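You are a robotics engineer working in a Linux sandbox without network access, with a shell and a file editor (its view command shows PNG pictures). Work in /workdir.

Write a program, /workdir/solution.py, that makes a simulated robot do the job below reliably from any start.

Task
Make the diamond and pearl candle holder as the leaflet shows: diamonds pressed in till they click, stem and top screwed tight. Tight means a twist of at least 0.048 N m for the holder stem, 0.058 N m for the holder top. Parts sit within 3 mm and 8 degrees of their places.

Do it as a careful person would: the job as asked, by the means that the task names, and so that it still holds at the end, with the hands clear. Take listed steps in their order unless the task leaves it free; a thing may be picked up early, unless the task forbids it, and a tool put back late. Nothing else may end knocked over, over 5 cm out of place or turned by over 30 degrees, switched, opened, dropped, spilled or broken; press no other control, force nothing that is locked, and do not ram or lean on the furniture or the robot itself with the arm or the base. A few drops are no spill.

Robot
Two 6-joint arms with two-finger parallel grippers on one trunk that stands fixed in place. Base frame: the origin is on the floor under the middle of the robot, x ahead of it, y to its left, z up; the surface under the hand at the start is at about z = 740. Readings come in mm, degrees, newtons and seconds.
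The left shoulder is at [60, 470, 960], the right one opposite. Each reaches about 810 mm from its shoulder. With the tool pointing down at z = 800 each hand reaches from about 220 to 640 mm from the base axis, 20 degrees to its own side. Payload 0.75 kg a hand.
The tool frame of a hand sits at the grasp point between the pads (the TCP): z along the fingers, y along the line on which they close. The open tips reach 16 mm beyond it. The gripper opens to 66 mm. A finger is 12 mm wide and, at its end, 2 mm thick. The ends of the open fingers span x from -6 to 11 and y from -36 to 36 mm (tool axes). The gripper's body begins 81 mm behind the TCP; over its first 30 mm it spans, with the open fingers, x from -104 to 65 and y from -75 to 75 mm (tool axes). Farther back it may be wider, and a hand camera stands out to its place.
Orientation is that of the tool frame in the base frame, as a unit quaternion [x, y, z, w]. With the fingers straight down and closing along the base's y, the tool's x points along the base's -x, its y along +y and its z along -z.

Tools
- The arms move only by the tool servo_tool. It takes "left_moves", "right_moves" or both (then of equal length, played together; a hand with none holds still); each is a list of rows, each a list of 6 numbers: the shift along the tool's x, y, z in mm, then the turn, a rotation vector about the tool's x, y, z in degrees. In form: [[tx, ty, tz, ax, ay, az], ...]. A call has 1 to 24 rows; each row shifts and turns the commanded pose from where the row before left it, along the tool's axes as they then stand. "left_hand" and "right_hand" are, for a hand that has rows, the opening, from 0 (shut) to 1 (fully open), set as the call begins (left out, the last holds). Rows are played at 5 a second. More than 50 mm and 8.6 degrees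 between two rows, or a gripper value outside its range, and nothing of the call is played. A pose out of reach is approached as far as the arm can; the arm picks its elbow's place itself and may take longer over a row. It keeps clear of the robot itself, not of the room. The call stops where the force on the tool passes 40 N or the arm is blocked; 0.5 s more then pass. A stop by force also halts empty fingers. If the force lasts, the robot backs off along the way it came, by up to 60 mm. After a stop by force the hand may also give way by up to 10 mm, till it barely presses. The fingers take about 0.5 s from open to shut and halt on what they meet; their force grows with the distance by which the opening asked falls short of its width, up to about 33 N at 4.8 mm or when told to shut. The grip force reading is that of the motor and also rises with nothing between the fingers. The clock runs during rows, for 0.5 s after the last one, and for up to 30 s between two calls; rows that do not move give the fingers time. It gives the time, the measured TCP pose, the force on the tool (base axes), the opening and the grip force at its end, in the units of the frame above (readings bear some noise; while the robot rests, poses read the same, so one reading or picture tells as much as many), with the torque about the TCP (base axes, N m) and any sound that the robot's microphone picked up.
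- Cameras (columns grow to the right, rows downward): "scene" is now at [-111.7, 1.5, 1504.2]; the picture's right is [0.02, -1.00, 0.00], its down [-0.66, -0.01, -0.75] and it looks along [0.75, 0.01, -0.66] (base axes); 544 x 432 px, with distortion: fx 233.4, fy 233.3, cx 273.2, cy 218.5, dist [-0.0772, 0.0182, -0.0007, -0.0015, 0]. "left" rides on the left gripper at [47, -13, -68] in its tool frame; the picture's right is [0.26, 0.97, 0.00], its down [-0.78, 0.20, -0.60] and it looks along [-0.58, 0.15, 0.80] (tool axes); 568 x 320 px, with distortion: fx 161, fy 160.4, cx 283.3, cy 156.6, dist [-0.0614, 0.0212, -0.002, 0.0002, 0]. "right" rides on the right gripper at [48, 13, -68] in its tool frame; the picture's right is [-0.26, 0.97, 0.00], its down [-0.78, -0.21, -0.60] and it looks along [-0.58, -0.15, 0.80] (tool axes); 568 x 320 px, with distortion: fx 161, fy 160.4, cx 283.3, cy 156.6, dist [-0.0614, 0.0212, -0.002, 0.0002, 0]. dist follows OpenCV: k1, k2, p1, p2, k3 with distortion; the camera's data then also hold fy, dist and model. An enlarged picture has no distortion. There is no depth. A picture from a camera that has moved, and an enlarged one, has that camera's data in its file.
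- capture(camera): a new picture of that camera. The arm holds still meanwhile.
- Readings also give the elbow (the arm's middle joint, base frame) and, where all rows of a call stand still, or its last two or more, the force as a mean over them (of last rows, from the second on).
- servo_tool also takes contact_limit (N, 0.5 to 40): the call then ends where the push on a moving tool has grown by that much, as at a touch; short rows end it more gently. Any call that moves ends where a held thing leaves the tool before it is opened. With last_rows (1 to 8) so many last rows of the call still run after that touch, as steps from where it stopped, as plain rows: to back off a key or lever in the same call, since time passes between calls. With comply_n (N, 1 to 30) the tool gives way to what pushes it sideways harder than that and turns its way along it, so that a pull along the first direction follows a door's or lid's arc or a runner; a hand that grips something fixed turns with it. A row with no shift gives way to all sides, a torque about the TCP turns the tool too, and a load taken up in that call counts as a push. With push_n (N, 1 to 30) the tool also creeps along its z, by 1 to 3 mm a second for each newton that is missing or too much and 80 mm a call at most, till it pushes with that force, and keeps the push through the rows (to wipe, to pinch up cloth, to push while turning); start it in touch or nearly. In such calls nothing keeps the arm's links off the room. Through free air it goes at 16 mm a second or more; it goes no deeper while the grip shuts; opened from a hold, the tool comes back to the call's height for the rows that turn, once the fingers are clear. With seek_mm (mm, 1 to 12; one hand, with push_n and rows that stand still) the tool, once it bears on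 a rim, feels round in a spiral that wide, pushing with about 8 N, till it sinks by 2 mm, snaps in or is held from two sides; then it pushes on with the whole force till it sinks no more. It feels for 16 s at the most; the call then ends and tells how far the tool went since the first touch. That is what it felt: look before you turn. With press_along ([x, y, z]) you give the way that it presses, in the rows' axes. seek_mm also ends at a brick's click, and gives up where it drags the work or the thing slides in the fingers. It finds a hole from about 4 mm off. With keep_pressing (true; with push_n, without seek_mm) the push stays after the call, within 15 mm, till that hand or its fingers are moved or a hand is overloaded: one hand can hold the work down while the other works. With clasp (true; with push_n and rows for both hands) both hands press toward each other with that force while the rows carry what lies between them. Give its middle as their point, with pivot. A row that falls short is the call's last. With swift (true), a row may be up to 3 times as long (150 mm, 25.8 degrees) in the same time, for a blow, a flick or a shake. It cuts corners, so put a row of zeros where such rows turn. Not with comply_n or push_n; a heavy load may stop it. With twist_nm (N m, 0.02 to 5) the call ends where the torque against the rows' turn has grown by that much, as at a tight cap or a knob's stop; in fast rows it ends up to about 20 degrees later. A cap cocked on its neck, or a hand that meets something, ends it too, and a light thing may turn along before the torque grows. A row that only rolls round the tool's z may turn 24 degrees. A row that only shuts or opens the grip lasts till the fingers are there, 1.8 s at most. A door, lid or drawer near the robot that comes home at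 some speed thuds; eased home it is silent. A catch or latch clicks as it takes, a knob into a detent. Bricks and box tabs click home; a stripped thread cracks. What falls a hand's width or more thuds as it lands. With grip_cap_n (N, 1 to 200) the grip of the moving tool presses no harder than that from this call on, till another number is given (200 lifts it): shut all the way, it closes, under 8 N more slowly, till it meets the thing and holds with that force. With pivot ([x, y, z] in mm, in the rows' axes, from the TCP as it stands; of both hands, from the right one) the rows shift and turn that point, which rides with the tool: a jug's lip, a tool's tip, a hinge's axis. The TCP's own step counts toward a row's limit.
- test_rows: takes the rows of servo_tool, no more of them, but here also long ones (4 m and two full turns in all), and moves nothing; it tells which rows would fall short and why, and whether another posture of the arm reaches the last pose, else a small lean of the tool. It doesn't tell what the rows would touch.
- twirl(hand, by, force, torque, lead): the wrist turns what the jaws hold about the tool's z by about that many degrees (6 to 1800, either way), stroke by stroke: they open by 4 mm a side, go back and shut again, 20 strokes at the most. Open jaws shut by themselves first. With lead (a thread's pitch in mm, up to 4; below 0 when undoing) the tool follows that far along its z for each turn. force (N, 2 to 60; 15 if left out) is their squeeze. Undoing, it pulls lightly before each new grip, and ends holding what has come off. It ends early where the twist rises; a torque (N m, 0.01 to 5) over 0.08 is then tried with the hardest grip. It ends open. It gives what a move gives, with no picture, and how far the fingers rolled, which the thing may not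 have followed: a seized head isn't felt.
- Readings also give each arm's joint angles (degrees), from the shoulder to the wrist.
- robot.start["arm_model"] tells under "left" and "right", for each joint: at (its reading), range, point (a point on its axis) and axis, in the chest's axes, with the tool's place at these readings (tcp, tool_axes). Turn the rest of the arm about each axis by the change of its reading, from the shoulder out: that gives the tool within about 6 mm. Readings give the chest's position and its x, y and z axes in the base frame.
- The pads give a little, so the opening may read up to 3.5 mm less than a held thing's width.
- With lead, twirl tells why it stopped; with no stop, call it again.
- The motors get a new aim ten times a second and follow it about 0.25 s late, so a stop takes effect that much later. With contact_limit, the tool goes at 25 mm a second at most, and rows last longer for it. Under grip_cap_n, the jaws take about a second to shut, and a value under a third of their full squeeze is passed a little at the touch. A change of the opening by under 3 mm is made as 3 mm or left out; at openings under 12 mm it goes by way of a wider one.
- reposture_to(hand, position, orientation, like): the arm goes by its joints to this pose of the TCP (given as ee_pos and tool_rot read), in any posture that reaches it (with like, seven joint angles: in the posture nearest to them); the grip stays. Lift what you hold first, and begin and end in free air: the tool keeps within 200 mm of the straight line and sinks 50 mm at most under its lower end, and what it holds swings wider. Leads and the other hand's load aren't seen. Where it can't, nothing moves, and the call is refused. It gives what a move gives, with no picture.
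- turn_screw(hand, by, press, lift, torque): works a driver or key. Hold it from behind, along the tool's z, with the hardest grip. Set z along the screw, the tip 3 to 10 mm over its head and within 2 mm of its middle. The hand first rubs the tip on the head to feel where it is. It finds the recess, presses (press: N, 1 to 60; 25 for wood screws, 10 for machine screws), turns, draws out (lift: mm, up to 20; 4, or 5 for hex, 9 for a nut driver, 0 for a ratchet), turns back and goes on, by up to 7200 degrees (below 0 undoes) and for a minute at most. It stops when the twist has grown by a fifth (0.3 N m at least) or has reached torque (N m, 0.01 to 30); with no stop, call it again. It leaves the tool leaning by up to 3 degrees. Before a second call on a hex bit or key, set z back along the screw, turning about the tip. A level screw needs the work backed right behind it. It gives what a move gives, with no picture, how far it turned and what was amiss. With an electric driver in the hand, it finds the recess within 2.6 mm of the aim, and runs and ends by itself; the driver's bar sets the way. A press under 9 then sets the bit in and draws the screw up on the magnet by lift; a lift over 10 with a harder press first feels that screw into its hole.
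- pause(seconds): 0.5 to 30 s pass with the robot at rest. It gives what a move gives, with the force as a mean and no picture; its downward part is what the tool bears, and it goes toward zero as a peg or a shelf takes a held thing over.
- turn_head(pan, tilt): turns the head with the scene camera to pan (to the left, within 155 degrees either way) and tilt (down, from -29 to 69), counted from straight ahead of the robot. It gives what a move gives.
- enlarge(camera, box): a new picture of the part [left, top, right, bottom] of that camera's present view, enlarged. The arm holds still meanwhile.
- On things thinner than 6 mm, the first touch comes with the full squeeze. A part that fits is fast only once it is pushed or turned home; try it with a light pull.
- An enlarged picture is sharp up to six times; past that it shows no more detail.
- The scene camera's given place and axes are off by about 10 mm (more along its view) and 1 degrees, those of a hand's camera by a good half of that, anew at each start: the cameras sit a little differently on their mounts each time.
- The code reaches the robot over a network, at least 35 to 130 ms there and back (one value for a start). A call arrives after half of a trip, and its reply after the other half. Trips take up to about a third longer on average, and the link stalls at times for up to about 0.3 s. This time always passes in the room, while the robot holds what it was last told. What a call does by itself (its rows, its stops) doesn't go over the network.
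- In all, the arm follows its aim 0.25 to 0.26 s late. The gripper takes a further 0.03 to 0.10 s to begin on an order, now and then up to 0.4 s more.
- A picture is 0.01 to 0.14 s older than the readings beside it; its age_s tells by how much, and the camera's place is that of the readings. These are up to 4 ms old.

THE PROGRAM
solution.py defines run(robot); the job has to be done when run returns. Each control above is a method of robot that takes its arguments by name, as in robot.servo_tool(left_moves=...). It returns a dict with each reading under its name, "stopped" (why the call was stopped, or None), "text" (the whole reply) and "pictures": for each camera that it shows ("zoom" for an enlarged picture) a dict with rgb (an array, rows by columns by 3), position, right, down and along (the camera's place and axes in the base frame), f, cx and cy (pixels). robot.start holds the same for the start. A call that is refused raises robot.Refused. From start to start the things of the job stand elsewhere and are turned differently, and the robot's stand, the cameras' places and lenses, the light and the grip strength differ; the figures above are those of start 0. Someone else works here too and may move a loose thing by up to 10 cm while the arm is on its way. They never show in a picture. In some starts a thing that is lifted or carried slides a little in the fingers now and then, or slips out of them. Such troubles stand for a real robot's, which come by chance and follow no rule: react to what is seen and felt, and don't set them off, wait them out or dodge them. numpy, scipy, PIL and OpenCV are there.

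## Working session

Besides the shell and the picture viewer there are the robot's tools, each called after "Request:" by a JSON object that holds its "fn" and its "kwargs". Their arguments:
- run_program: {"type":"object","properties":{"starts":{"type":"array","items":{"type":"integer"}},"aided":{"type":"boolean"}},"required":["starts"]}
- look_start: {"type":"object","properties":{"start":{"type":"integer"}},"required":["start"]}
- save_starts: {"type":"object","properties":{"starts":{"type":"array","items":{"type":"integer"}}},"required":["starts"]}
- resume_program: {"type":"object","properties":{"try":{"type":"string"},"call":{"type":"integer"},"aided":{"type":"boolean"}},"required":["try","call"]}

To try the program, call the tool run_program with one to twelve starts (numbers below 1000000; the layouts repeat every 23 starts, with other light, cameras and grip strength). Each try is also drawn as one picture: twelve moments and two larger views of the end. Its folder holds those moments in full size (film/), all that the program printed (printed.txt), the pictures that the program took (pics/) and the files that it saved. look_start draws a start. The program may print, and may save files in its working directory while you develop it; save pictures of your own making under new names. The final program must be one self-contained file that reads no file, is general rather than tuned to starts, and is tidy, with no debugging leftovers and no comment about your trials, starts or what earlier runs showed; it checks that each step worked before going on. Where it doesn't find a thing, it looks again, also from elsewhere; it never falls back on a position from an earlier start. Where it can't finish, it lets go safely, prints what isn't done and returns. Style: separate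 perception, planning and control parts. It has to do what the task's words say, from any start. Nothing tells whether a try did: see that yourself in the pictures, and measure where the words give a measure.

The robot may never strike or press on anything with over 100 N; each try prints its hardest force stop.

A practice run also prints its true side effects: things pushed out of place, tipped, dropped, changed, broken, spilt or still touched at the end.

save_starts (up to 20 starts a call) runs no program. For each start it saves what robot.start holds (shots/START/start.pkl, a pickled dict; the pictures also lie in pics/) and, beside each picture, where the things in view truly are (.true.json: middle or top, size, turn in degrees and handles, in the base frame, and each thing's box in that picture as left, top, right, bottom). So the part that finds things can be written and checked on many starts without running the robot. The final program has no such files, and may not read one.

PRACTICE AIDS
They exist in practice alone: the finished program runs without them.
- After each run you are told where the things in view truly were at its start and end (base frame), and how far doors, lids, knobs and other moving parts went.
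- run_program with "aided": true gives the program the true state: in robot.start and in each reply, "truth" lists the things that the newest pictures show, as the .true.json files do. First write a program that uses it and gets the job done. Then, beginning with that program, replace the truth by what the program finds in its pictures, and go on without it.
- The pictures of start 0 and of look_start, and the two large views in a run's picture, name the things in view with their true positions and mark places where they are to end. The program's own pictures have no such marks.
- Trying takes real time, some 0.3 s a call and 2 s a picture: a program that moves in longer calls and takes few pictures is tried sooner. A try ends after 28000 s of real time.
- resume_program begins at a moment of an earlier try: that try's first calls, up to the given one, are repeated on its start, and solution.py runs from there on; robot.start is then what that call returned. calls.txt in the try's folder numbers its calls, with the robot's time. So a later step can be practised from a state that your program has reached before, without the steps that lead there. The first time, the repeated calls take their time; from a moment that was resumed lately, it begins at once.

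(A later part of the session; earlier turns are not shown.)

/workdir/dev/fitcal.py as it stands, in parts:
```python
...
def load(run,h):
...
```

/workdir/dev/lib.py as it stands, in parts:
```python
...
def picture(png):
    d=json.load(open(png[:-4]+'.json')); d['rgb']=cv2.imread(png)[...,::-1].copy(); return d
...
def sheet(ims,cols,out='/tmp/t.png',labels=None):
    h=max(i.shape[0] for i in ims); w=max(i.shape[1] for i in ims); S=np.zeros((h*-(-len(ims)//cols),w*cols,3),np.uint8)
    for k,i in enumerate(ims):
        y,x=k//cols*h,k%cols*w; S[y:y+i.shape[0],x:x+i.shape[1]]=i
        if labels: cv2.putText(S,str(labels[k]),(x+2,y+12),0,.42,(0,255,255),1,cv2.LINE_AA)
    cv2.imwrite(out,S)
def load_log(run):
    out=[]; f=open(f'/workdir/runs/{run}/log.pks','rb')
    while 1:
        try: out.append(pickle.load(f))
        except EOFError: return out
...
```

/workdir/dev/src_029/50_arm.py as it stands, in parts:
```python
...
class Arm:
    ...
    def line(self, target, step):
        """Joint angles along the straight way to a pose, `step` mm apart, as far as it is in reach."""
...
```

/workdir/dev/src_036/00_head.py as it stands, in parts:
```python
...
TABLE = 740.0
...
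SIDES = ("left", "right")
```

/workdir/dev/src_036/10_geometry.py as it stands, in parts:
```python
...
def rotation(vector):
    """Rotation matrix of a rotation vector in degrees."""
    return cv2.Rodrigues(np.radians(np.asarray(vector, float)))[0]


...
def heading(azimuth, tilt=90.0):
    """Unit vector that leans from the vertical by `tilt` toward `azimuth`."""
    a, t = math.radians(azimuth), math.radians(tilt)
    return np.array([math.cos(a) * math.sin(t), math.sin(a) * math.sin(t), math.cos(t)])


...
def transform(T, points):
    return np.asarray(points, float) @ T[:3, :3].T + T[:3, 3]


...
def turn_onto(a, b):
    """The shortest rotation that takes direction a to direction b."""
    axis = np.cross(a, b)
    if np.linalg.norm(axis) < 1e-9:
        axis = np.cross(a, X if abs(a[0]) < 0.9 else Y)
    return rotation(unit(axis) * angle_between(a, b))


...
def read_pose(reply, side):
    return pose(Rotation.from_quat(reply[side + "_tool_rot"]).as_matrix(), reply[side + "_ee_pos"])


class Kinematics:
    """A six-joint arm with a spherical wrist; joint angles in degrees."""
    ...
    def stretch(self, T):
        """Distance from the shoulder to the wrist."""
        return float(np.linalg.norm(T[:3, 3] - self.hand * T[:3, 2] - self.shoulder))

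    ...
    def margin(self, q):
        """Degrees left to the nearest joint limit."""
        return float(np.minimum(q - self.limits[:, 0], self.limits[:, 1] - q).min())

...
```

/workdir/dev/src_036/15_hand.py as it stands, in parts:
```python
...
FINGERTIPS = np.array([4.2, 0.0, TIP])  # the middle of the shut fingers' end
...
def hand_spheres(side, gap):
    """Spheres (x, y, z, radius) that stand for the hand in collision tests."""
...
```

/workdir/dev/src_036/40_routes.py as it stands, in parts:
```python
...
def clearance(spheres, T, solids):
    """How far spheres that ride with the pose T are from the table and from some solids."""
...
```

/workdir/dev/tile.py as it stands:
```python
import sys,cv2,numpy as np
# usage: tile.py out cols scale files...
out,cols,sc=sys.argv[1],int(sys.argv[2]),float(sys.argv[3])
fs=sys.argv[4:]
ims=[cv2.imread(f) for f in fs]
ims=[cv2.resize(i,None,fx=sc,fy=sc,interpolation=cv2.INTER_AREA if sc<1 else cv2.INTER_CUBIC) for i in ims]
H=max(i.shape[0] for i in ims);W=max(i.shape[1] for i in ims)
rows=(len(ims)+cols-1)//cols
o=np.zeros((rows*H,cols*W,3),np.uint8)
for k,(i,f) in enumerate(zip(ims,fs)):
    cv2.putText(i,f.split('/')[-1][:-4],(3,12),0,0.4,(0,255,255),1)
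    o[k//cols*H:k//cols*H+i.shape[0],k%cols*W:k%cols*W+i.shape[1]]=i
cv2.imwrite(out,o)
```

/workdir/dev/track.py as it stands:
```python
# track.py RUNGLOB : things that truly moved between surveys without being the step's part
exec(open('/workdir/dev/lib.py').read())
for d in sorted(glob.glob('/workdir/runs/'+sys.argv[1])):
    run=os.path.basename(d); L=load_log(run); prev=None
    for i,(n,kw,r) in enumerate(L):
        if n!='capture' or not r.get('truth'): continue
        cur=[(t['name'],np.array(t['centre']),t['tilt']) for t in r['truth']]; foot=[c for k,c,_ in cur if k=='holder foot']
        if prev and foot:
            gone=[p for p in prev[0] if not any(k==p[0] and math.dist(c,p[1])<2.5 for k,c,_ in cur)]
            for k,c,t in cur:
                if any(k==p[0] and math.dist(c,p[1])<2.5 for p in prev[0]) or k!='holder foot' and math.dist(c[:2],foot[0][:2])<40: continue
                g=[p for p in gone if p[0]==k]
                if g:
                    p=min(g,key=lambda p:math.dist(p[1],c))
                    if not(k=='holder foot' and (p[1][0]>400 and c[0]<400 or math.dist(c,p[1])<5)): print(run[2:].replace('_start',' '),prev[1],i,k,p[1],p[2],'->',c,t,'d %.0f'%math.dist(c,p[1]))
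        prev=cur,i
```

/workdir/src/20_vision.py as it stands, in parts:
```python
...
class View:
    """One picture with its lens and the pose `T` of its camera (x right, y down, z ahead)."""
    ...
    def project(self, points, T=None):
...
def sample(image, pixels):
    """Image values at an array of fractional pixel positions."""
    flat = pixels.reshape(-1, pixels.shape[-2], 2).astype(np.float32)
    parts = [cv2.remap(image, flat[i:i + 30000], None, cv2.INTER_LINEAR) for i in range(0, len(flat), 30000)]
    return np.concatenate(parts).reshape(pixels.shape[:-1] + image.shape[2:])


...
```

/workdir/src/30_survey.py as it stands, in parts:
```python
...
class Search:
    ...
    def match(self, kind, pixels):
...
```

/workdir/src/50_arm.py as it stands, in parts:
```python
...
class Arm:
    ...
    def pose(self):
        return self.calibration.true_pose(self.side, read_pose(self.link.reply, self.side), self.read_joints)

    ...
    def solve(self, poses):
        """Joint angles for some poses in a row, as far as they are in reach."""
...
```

```bash
cd /workdir; python3 dev/tile.py /tmp/a.jpg 4 0.62 $(for i in 0 1 2 3 4 5 6 7 8 9 10 11 12 13 14 15 16 17 18 19; do cp shots/$i/pics/000_scene.png /tmp/s$i.png; echo /tmp/s$i.png; done); grep -n "TROUBLE moving" runs/036_start11/o.txt | head -3
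```

```text
352:[688] TROUBLE moving the right arm: stopped in row 18 (right hand): the arm was blocked (hand on something outside); the commanded pose is now the measured one 
407:[829] TROUBLE moving the right arm: stopped in row 18 (right hand): the arm was blocked (hand on something outside); the commanded pose is now the measured one 
462:[970] TROUBLE moving the right arm: stopped in row 18 (right hand): the arm was blocked (hand on something outside); the commanded pose is now the measured one 
```

View /tmp/a.jpg

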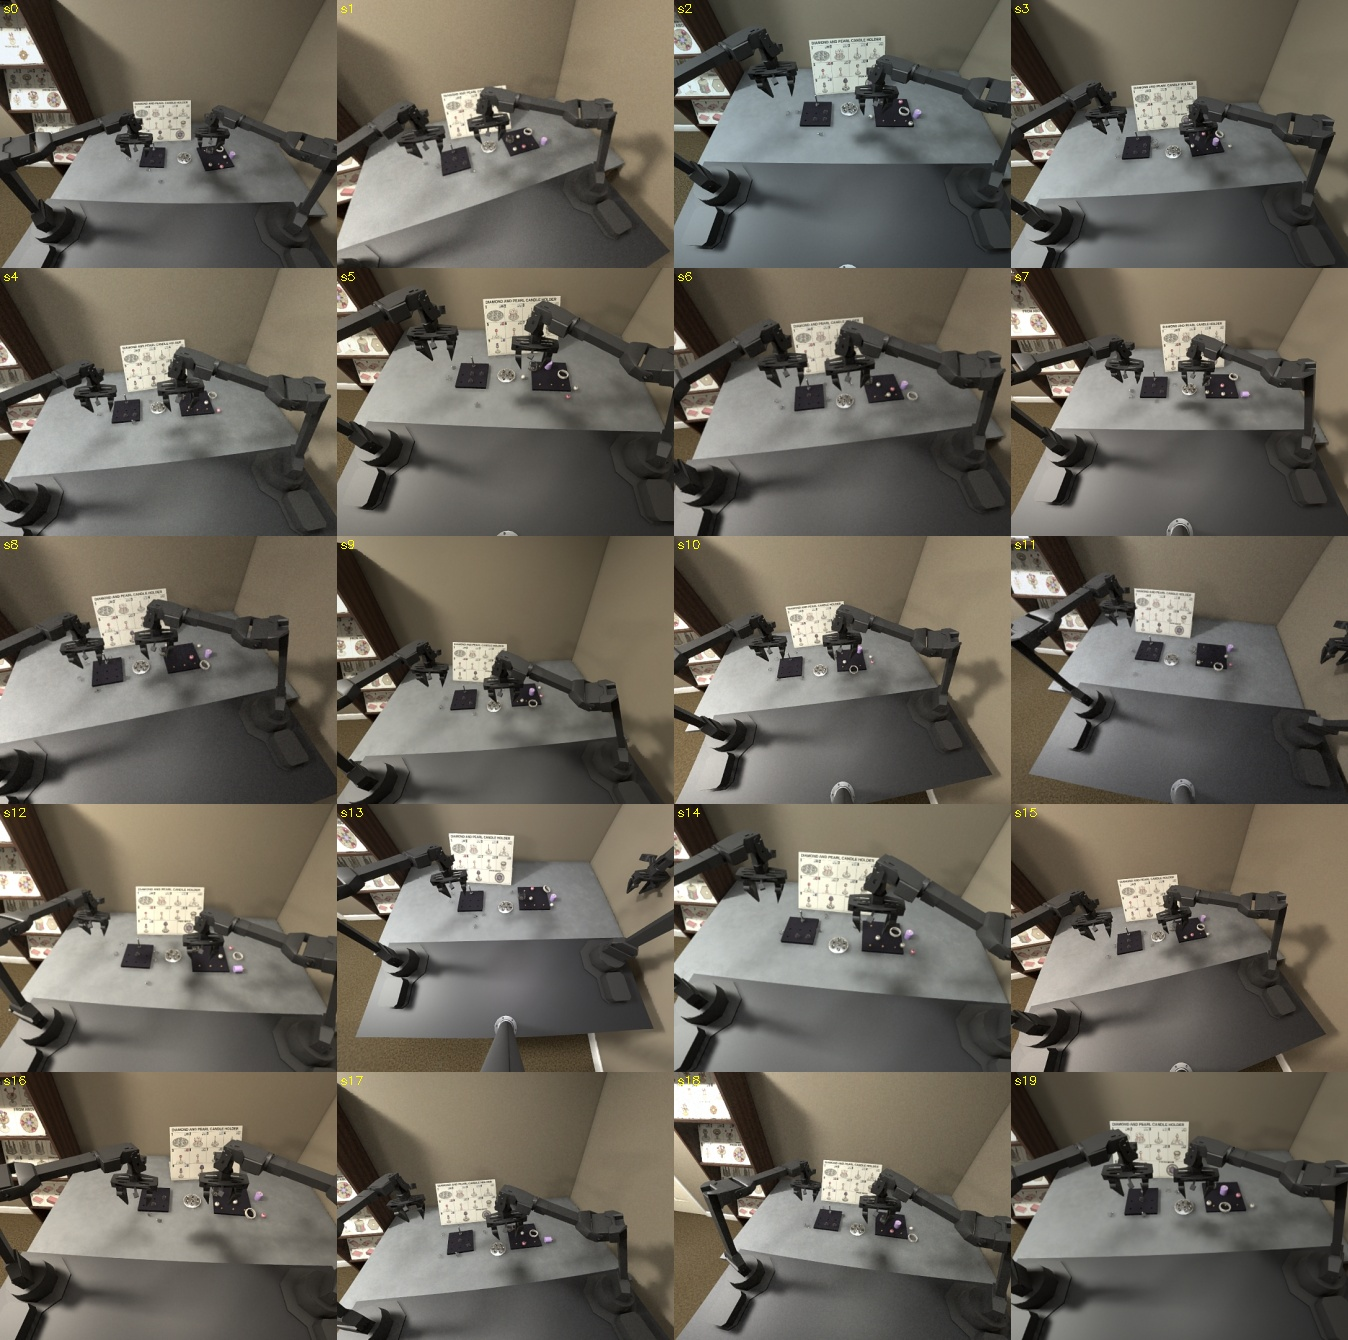

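```bash
cd /workdir; cat > /tmp/s.py <<'EOF'
exec(open('/workdir/dev/lib.py').read())
L=load_log('036_start11')
for i,(n,kw,r) in enumerate(L):
    if isinstance(r,dict) and r.get('stopped') and 'blocked' in r['stopped'] or isinstance(r,dict) and '40 N' in (r.get('stopped') or ''):
        T=read_pose(r,'right'); sp=hand_spheres('right',66); c=transform(T,sp[:,:3]); print(i,T[:3,3],T[:3,2],'miny',(c[:,1]-sp[:,3]).min().round(),r['right_elbow'],r['right_force'])
for s in range(20):
    st=pickle.load(open(f'/workdir/shots/{s}/start.pkl','rb')); print(s,st['left_ee_pos'],st['right_ee_pos'])
# extremes in all runs
for run in sorted(glob.glob('/workdir/runs/036_*')):
    L=load_log(run.split('/')[-1]); ys=[]
    for n,kw,r in L[6:]:
        if isinstance(r,dict) and 'right_ee_pos' in r:
            row=[]
            for side in SIDES:
                T=read_pose(r,side); sp=hand_spheres(side,66); c=transform(T,sp[:,:3]); row.append((np.abs(c[:,1])+sp[:,3]).max())
            ys.append(row)
    print(run[-7:],np.max(ys,0),np.percentile(ys,97,axis=0))
EOF
python3 /tmp/s.py
```

```text
688 [ 489.7 -517.4  913.2] [ 0.17  0.23 -0.96] miny -646.0 [191.8, -502.0, 1234.1] [2.9, -0.5, 0.0]
829 [ 489.3 -517.6  911.2] [ 0.17  0.23 -0.96] miny -646.0 [193.0, -501.9, 1233.0] [1.8, -0.3, -1.0]
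970 [ 491.5 -517.1  912.6] [ 0.17  0.24 -0.96] miny -646.0 [193.9, -501.9, 1233.1] [1.0, 0.4, -0.8]
1111 [ 490.9 -517.6  913.2] [ 0.17  0.23 -0.96] miny -646.0 [193.0, -501.9, 1232.9] [4.3, -1.7, -0.7]
1252 [ 489.8 -517.5  911.5] [ 0.16  0.23 -0.96] miny -646.0 [193.9, -501.9, 1232.8] [2.1, -0.6, -0.4]
1393 [ 488.9 -517.3  912.2] [ 0.17  0.24 -0.96] miny -646.0 [192.9, -501.9, 1233.9] [3.6, -0.6, -0.9]
1534 [ 490.4 -517.1  910.7] [ 0.17  0.24 -0.96] miny -646.0 [193.9, -501.9, 1232.8] [4.4, -0.7, -0.5]
1674 [ 483.9 -515.8  913.4] [ 0.16  0.23 -0.96] miny -646.0 [190.1, -500.9, 1235.0] [4.2, -0.7, -1.1]
1815 [ 491.2 -517.5  912.4] [ 0.17  0.23 -0.96] miny -646.0 [194.1, -502.1, 1233.2] [4.6, -1.3, -0.2]
0 [319.9, 149.8, 1018.6] [375.5, -181.5, 1010.8]
1 [333.1, 118.3, 1048.5] [329.0, -126.7, 1047.8]
2 [342.8, 238.5, 1063.7] [338.6, -95.3, 971.4]
3 [373.3, 240.0, 1044.2] [333.5, -113.9, 984.9]
4 [358.4, 213.6, 1002.8] [274.0, -89.9, 1061.7]
5 [333.6, 251.3, 1054.5] [347.1, -61.2, 1006.8]
6 [325.7, 135.8, 1056.0] [280.0, -68.9, 1053.1]
7 [345.0, 235.6, 985.0] [346.8, -59.1, 974.6]
8 [378.7, 174.4, 972.4] [341.1, -86.3, 1002.5]
9 [394.9, 275.2, 1059.5] [285.6, -38.7, 1053.5]
10 [340.9, 241.6, 1026.4] [281.2, -65.0, 1053.7]
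11 [406.0, 365.7, 1058.2] [310.6, -557.9, 1046.2]
12 [452.7, 373.1, 977.9] [338.9, -96.2, 976.0]
13 [354.3, 221.0, 986.8] [367.7, -659.3, 981.4]
14 [382.0, 302.3, 1061.8] [283.9, -53.1, 1058.1]
15 [353.6, 221.8, 1018.1] [335.2, -108.1, 991.9]
16 [323.6, 141.6, 991.3] [323.4, -141.8, 1016.4]
17 [436.3, 356.5, 1058.4] [283.3, -51.7, 1055.6]
18 [444.7, 300.0, 984.8] [285.3, -44.5, 1047.3]
19 [323.0, 144.2, 1021.9] [344.0, -71.9, 975.1]
start10 [594.83 556.7 ] [545.55 553.99]
start11 [680.43 645.87] [650.55 619.83]
_start4 [704.37 621.6 ] [552.61 551.62]
_start5 [581.72 554.85] [551.92 554.45]
_start6 [583.56 712.51] [552.52 552.83]
_start7 [619.01 648.57] [550.96 553.32]
_start8 [559.39 661.42] [550.43 553.87]
_start9 [692.92 745.85] [629.89 667.7 ]
```

```bash
cd /workdir; head -30 /tmp/all.txt | cut -c1-200; cat > /tmp/s.py <<'EOF'
exec(open('/workdir/dev/lib.py').read())
ims=[]
for s in range(20):
    v=View(picture(f'/workdir/shots/{s}/pics/000_scene.png'),'scene')
    ys,xs=np.meshgrid(np.arange(1000,-1000,-6.),np.arange(1200,0,-6.))
    P=np.dstack([xs,ys,np.full_like(xs,740)]); im=sample(v.rgb,v.project(P))[...,::-1].copy()
    for y in(600,-600): cv2.line(im,(int((1000-y)/6),0),(int((1000-y)/6),200),(0,0,255),1)
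    cv2.line(im,(0,int(400/6)),(333,int(400/6)),(0,255,0),1)
    ims.append(im)
sheet(ims,4,'/tmp/t.png',list(range(20)))
EOF
python3 /tmp/s.py
```

```text
== start 0 [319.9, 149.8, 1018.6] [375.5, -181.5, 1010.8] [0.9, 41.4] [0.1, 0.1, 960.0] [-1.1170e+02  1.5000e+00  1.5042e+03] 233.4 161.0 161.0 (320, 568, 3)
   holder foot        [524, -93, 749] [100, 100, 18] 24 0 [740, 758]
   large white pearl  [456, -255, 762] [22, 23, 21] -80 0 [752, 773]
   large pink pearl   [441, -326, 762] [22, 23, 21] 176 0 [752, 773]
   large white pearl  [522, -368, 762] [22, 23, 21] -18 0 [752, 773]
   pearl band         [602, -350, 759] [57, 57, 14] -80 0 [752, 765]
   votive candle      [540, -424, 767] [36, 36, 55] 127 0 [740, 795]
   large diamond      [506, 285, 750] [21, 22, 27] -106 90 [740, 761]
   large diamond      [474, 121, 761] [21, 22, 27] -91 0 [748, 775]
   large diamond      [344, 57, 750] [21, 22, 27] -37 90 [740, 761]
   large diamond      [486, 211, 753] [21, 22, 27] 117 114 [734, 772]
   large diamond      [423, 141, 750] [21, 22, 27] -111 90 [740, 761]
   large diamond      [523, 68, 761] [21, 22, 27] -91 0 [748, 775]
   holder stem        [584, 118, 793] [18, 18, 89] -91 0 [748, 837]
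   holder top         [566, -268, 776] [52, 52, 48] -34 0 [752, 800]
   pearl stand        [535, -303, 750] [200, 200, 20] -80 0 [740, 760]
   diamond stand      [529, 120, 747] [160, 170, 15] -91 0 [740, 755]
== start 1 [333.1, 118.3, 1048.5] [329.0, -126.7, 1047.8] [-19.7, 43.9] [-0.2, -0.1, 960.0] [-119.3  -31.3 1500.2] 255.2 161.0 161.0 (320, 568, 3)
   holder foot        [555, -149, 749] [100, 100, 18] 65 0 [740, 758]
   large white pearl  [465, -290, 762] [22, 23, 21] -90 0 [752, 773]
   large pink pearl   [465, -350, 762] [22, 23, 21] -90 0 [752, 773]
   large white pearl  [557, -350, 762] [22, 23, 21] 107 0 [752, 773]
   pearl band         [582, -436, 759] [57, 57, 14] 28 0 [752, 765]
   votive candle      [462, -491, 767] [36, 36, 55] 34 0 [740, 795]
   large diamond      [508, 174, 750] [21, 22, 27] 160 90 [740, 761]
   large diamond      [409, -15, 750] [21, 22, 27] 147 90 [736, 765]
   large diamond      [465, 18, 761] [21, 22, 27] -90 0 [748, 775]
   large diamond      [556, 243, 750] [21, 22, 27] 74 90 [740, 761]
   large diamond      [515, 70, 761] [21, 22, 27] -90 0 [748, 775]
   large diamond      [531, -36, 749] [21, 22, 27] -131 63 [729, 768]
```

View /tmp/t.png

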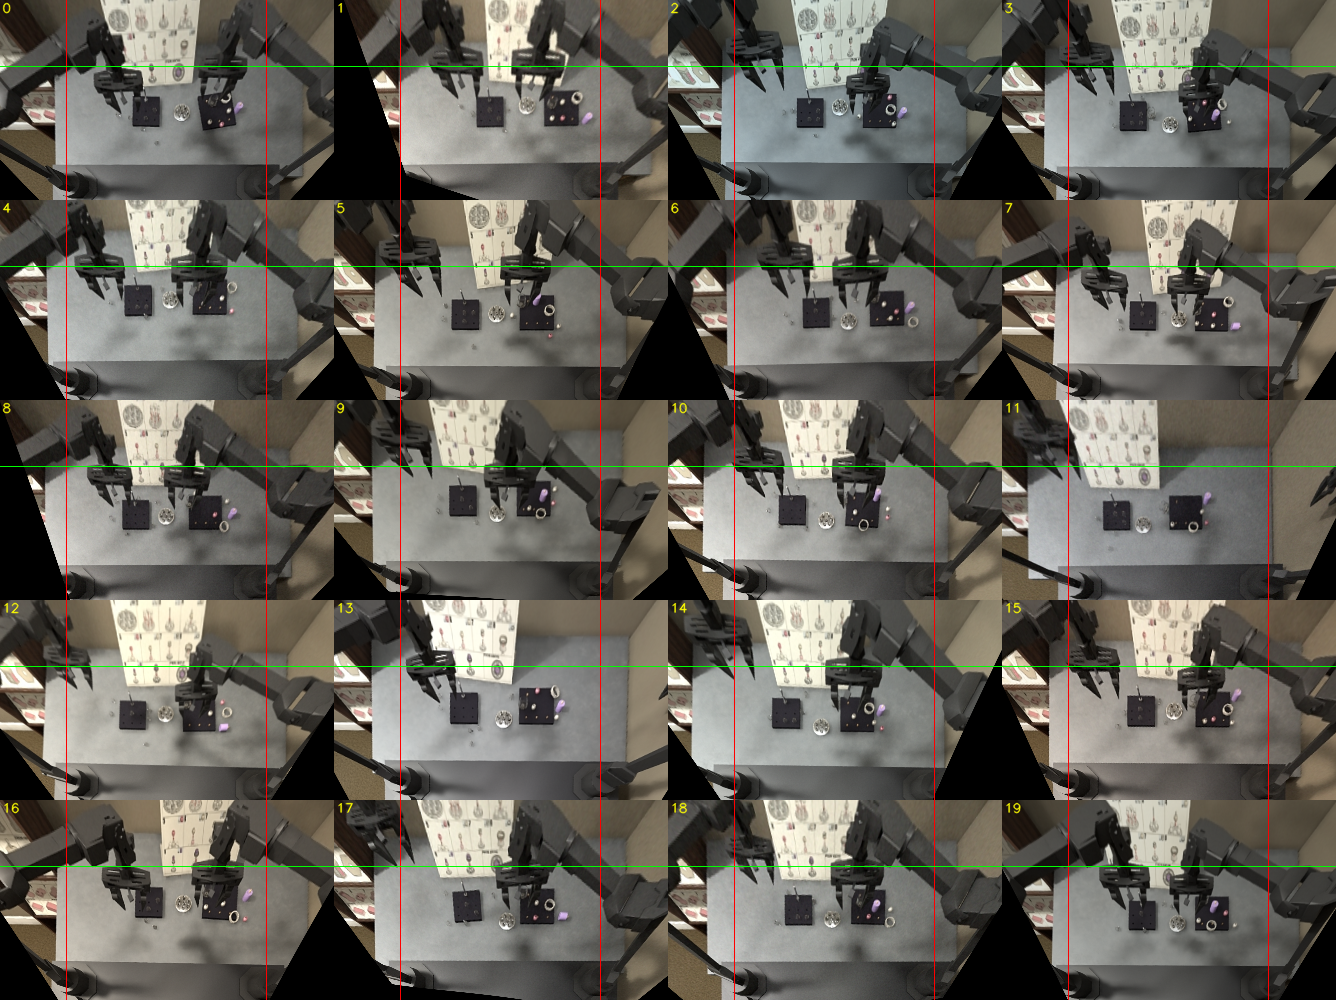

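```bash
cd /workdir; python3 - <<'EOF'
import re,math
s=None
for l in open('/tmp/all.txt'):
    if l.startswith('=='): s=l.split()[2]; continue
    m=re.match(r'\s+([a-z ]+?)\s+\[(.*?)\] \[.*?\] (-?\d+) (\d+)',l)
    if not m: continue
    x,y,z=map(float,m[2].split(',')); d=math.hypot(x-60,470-abs(y))
    if 'stand' not in m[1] and (d>640 or 'top' in m[1]): print(s,m[1],x,y,z,'tilt',m[4],'d %.0f'%d)
EOF
python3 dev/track.py '036_start9' | head -20
```

```text
0 holder top 566.0 -268.0 776.0 tilt 0 d 545
1 large diamond 531.0 -36.0 749.0 tilt 63 d 640
1 holder stem 575.0 70.0 793.0 tilt 0 d 652
1 holder top 541.0 -286.0 776.0 tilt 0 d 515
2 holder foot 556.0 -10.0 749.0 tilt 0 d 676
2 holder top 593.0 -195.0 776.0 tilt 0 d 600
3 large diamond 626.0 168.0 753.0 tilt 180 d 642
3 holder top 520.0 107.0 764.0 tilt 0 d 586
4 holder foot 574.0 -21.0 749.0 tilt 0 d 682
4 large diamond 639.0 27.0 750.0 tilt 90 d 729
4 holder top 623.0 -164.0 776.0 tilt 0 d 641
5 holder top 569.0 -104.0 776.0 tilt 0 d 627
6 large diamond 609.0 30.0 750.0 tilt 90 d 704
6 holder top 575.0 -222.0 776.0 tilt 0 d 572
7 large diamond 543.0 47.0 750.0 tilt 90 d 642
7 holder top 535.0 -154.0 776.0 tilt 0 d 571
8 holder foot 512.0 -13.0 749.0 tilt 0 d 643
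8 large white pearl 647.0 -191.0 750.0 tilt 0 d 650
8 large diamond 595.0 40.0 750.0 tilt 90 d 686
8 holder top 570.0 -152.0 776.0 tilt 0 d 601
9 large diamond 643.0 -41.0 750.0 tilt 90 d 724
9 holder top 634.0 31.0 764.0 tilt 0 d 723
10 holder top 573.0 -36.0 764.0 tilt 0 d 672
11 holder top 552.0 25.0 763.0 tilt 45 d 663
12 holder foot 534.0 18.0 749.0 tilt 0 d 655
12 holder top 577.0 -105.0 776.0 tilt 0 d 633
13 large diamond 590.0 -55.0 750.0 tilt 90 d 673
13 holder top 523.0 -118.0 776.0 tilt 0 d 582
14 large diamond 632.0 158.0 750.0 tilt 90 d 652
14 holder top 577.0 -19.0 764.0 tilt 0 d 686
15 holder foot 524.0 -23.0 749.0 tilt 0 d 644
15 large diamond 575.0 64.0 750.0 tilt 90 d 656
15 holder top 559.0 -134.0 764.0 tilt 0 d 602
16 large diamond 687.0 126.0 750.0 tilt 90 d 715
16 large diamond 565.0 68.0 761.0 tilt 0 d 645
16 holder stem 625.0 120.0 793.0 tilt 0 d 665
16 holder top 615.0 -212.0 776.0 tilt 0 d 612
17 large diamond 593.0 56.0 750.0 tilt 90 d 675
17 holder top 586.0 -112.0 776.0 tilt 0 d 636
18 large white pearl 662.0 -199.0 751.0 tilt 113 d 660
18 holder top 547.0 -144.0 776.0 tilt 0 d 586
19 large diamond 593.0 40.0 750.0 tilt 90 d 685
19 large diamond 574.0 -6.0 750.0 tilt 90 d 692
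19 holder top 593.0 -195.0 776.0 tilt 0 d 600
6 9 64 105 large diamond [442. 143. 749.] 63 -> [285. 468. 978.] 33 d 427
6 9 340 434 holder top [634.  31. 764.] 0 -> [679.  56. 763.] 43 d 51
```

```bash
cd /workdir; cat > /tmp/s.py <<'EOF'
exec(open('/workdir/dev/lib.py').read())
st=pickle.load(open('/workdir/shots/9/start.pkl','rb'))
K=Kinematics(st['arm_model']['left'],np.array(st['chest position']))
print(K.limits,K.shoulder,K.upper,K.fore,K.hand,K.bend)
for h in (4,10,20,30,45):
  row=[]
  for tilt in (40,45,50,55,60,65,70,75,80):
    best=None
    for spin in (0,180,90):
      R=turn_onto(Z,heading(0,180-tilt))@rotation(Z*spin)
      for d in range(820,650,-1):
        T=pose(R,np.array([K.shoulder[0]+d,K.shoulder[1],TABLE+h])-R@FINGERTIPS)
        q=K.solve(T)
        if q is not None and K.margin(q)>0.3 and K.stretch(T)<603:
            if clearance(hand_spheres('left',30),T,[])>-0.5 and (best is None or d>best[0]): best=(d,spin,int(q[4]),int(K.stretch(T)),round(K.margin(q)))
            break
    row.append((tilt,best))
  print(h,*[f'{t}:{b}' for t,b in row if b])
EOF
python3 /tmp/s.py
```

```text
[[-175.  175.]
 [-104.   70.]
 [   2.  178.]
 [-175.  175.]
 [-105.  126.]
 [-175.  175.]] [ 60. 470. 960.] 305.8310971762027 299.9233735473112 199.72288301544222 11.250544044466423
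4 40:(721, 0, 31, 587, 0) 45:(730, 0, 23, 583, 1) 50:(738, 0, 15, 580, 0)
10 40:(723, 0, 32, 589, 0) 45:(733, 0, 24, 586, 0) 50:(740, 0, 16, 581, 1) 55:(745, 0, 8, 576, 1)
20 40:(728, 90, 33, 590, 1) 45:(738, 90, 26, 587, 1) 50:(746, 90, 18, 584, 0) 55:(751, 90, 10, 579, 0) 60:(753, 0, 2, 575, 0)
30 40:(731, 90, 35, 593, 0) 45:(741, 90, 28, 589, 1) 50:(749, 90, 20, 586, 1) 55:(755, 90, 12, 582, 1) 60:(758, 0, 4, 578, 0) 65:(758, 0, -3, 572, 1)
45 40:(734, 90, 38, 595, 1) 45:(745, 90, 30, 593, 1) 50:(754, 90, 23, 590, 1) 55:(761, 90, 15, 586, 0) 60:(765, 90, 7, 582, 0) 65:(766, 0, 0, 578, 0) 70:(765, 0, -9, 572, 0)
```

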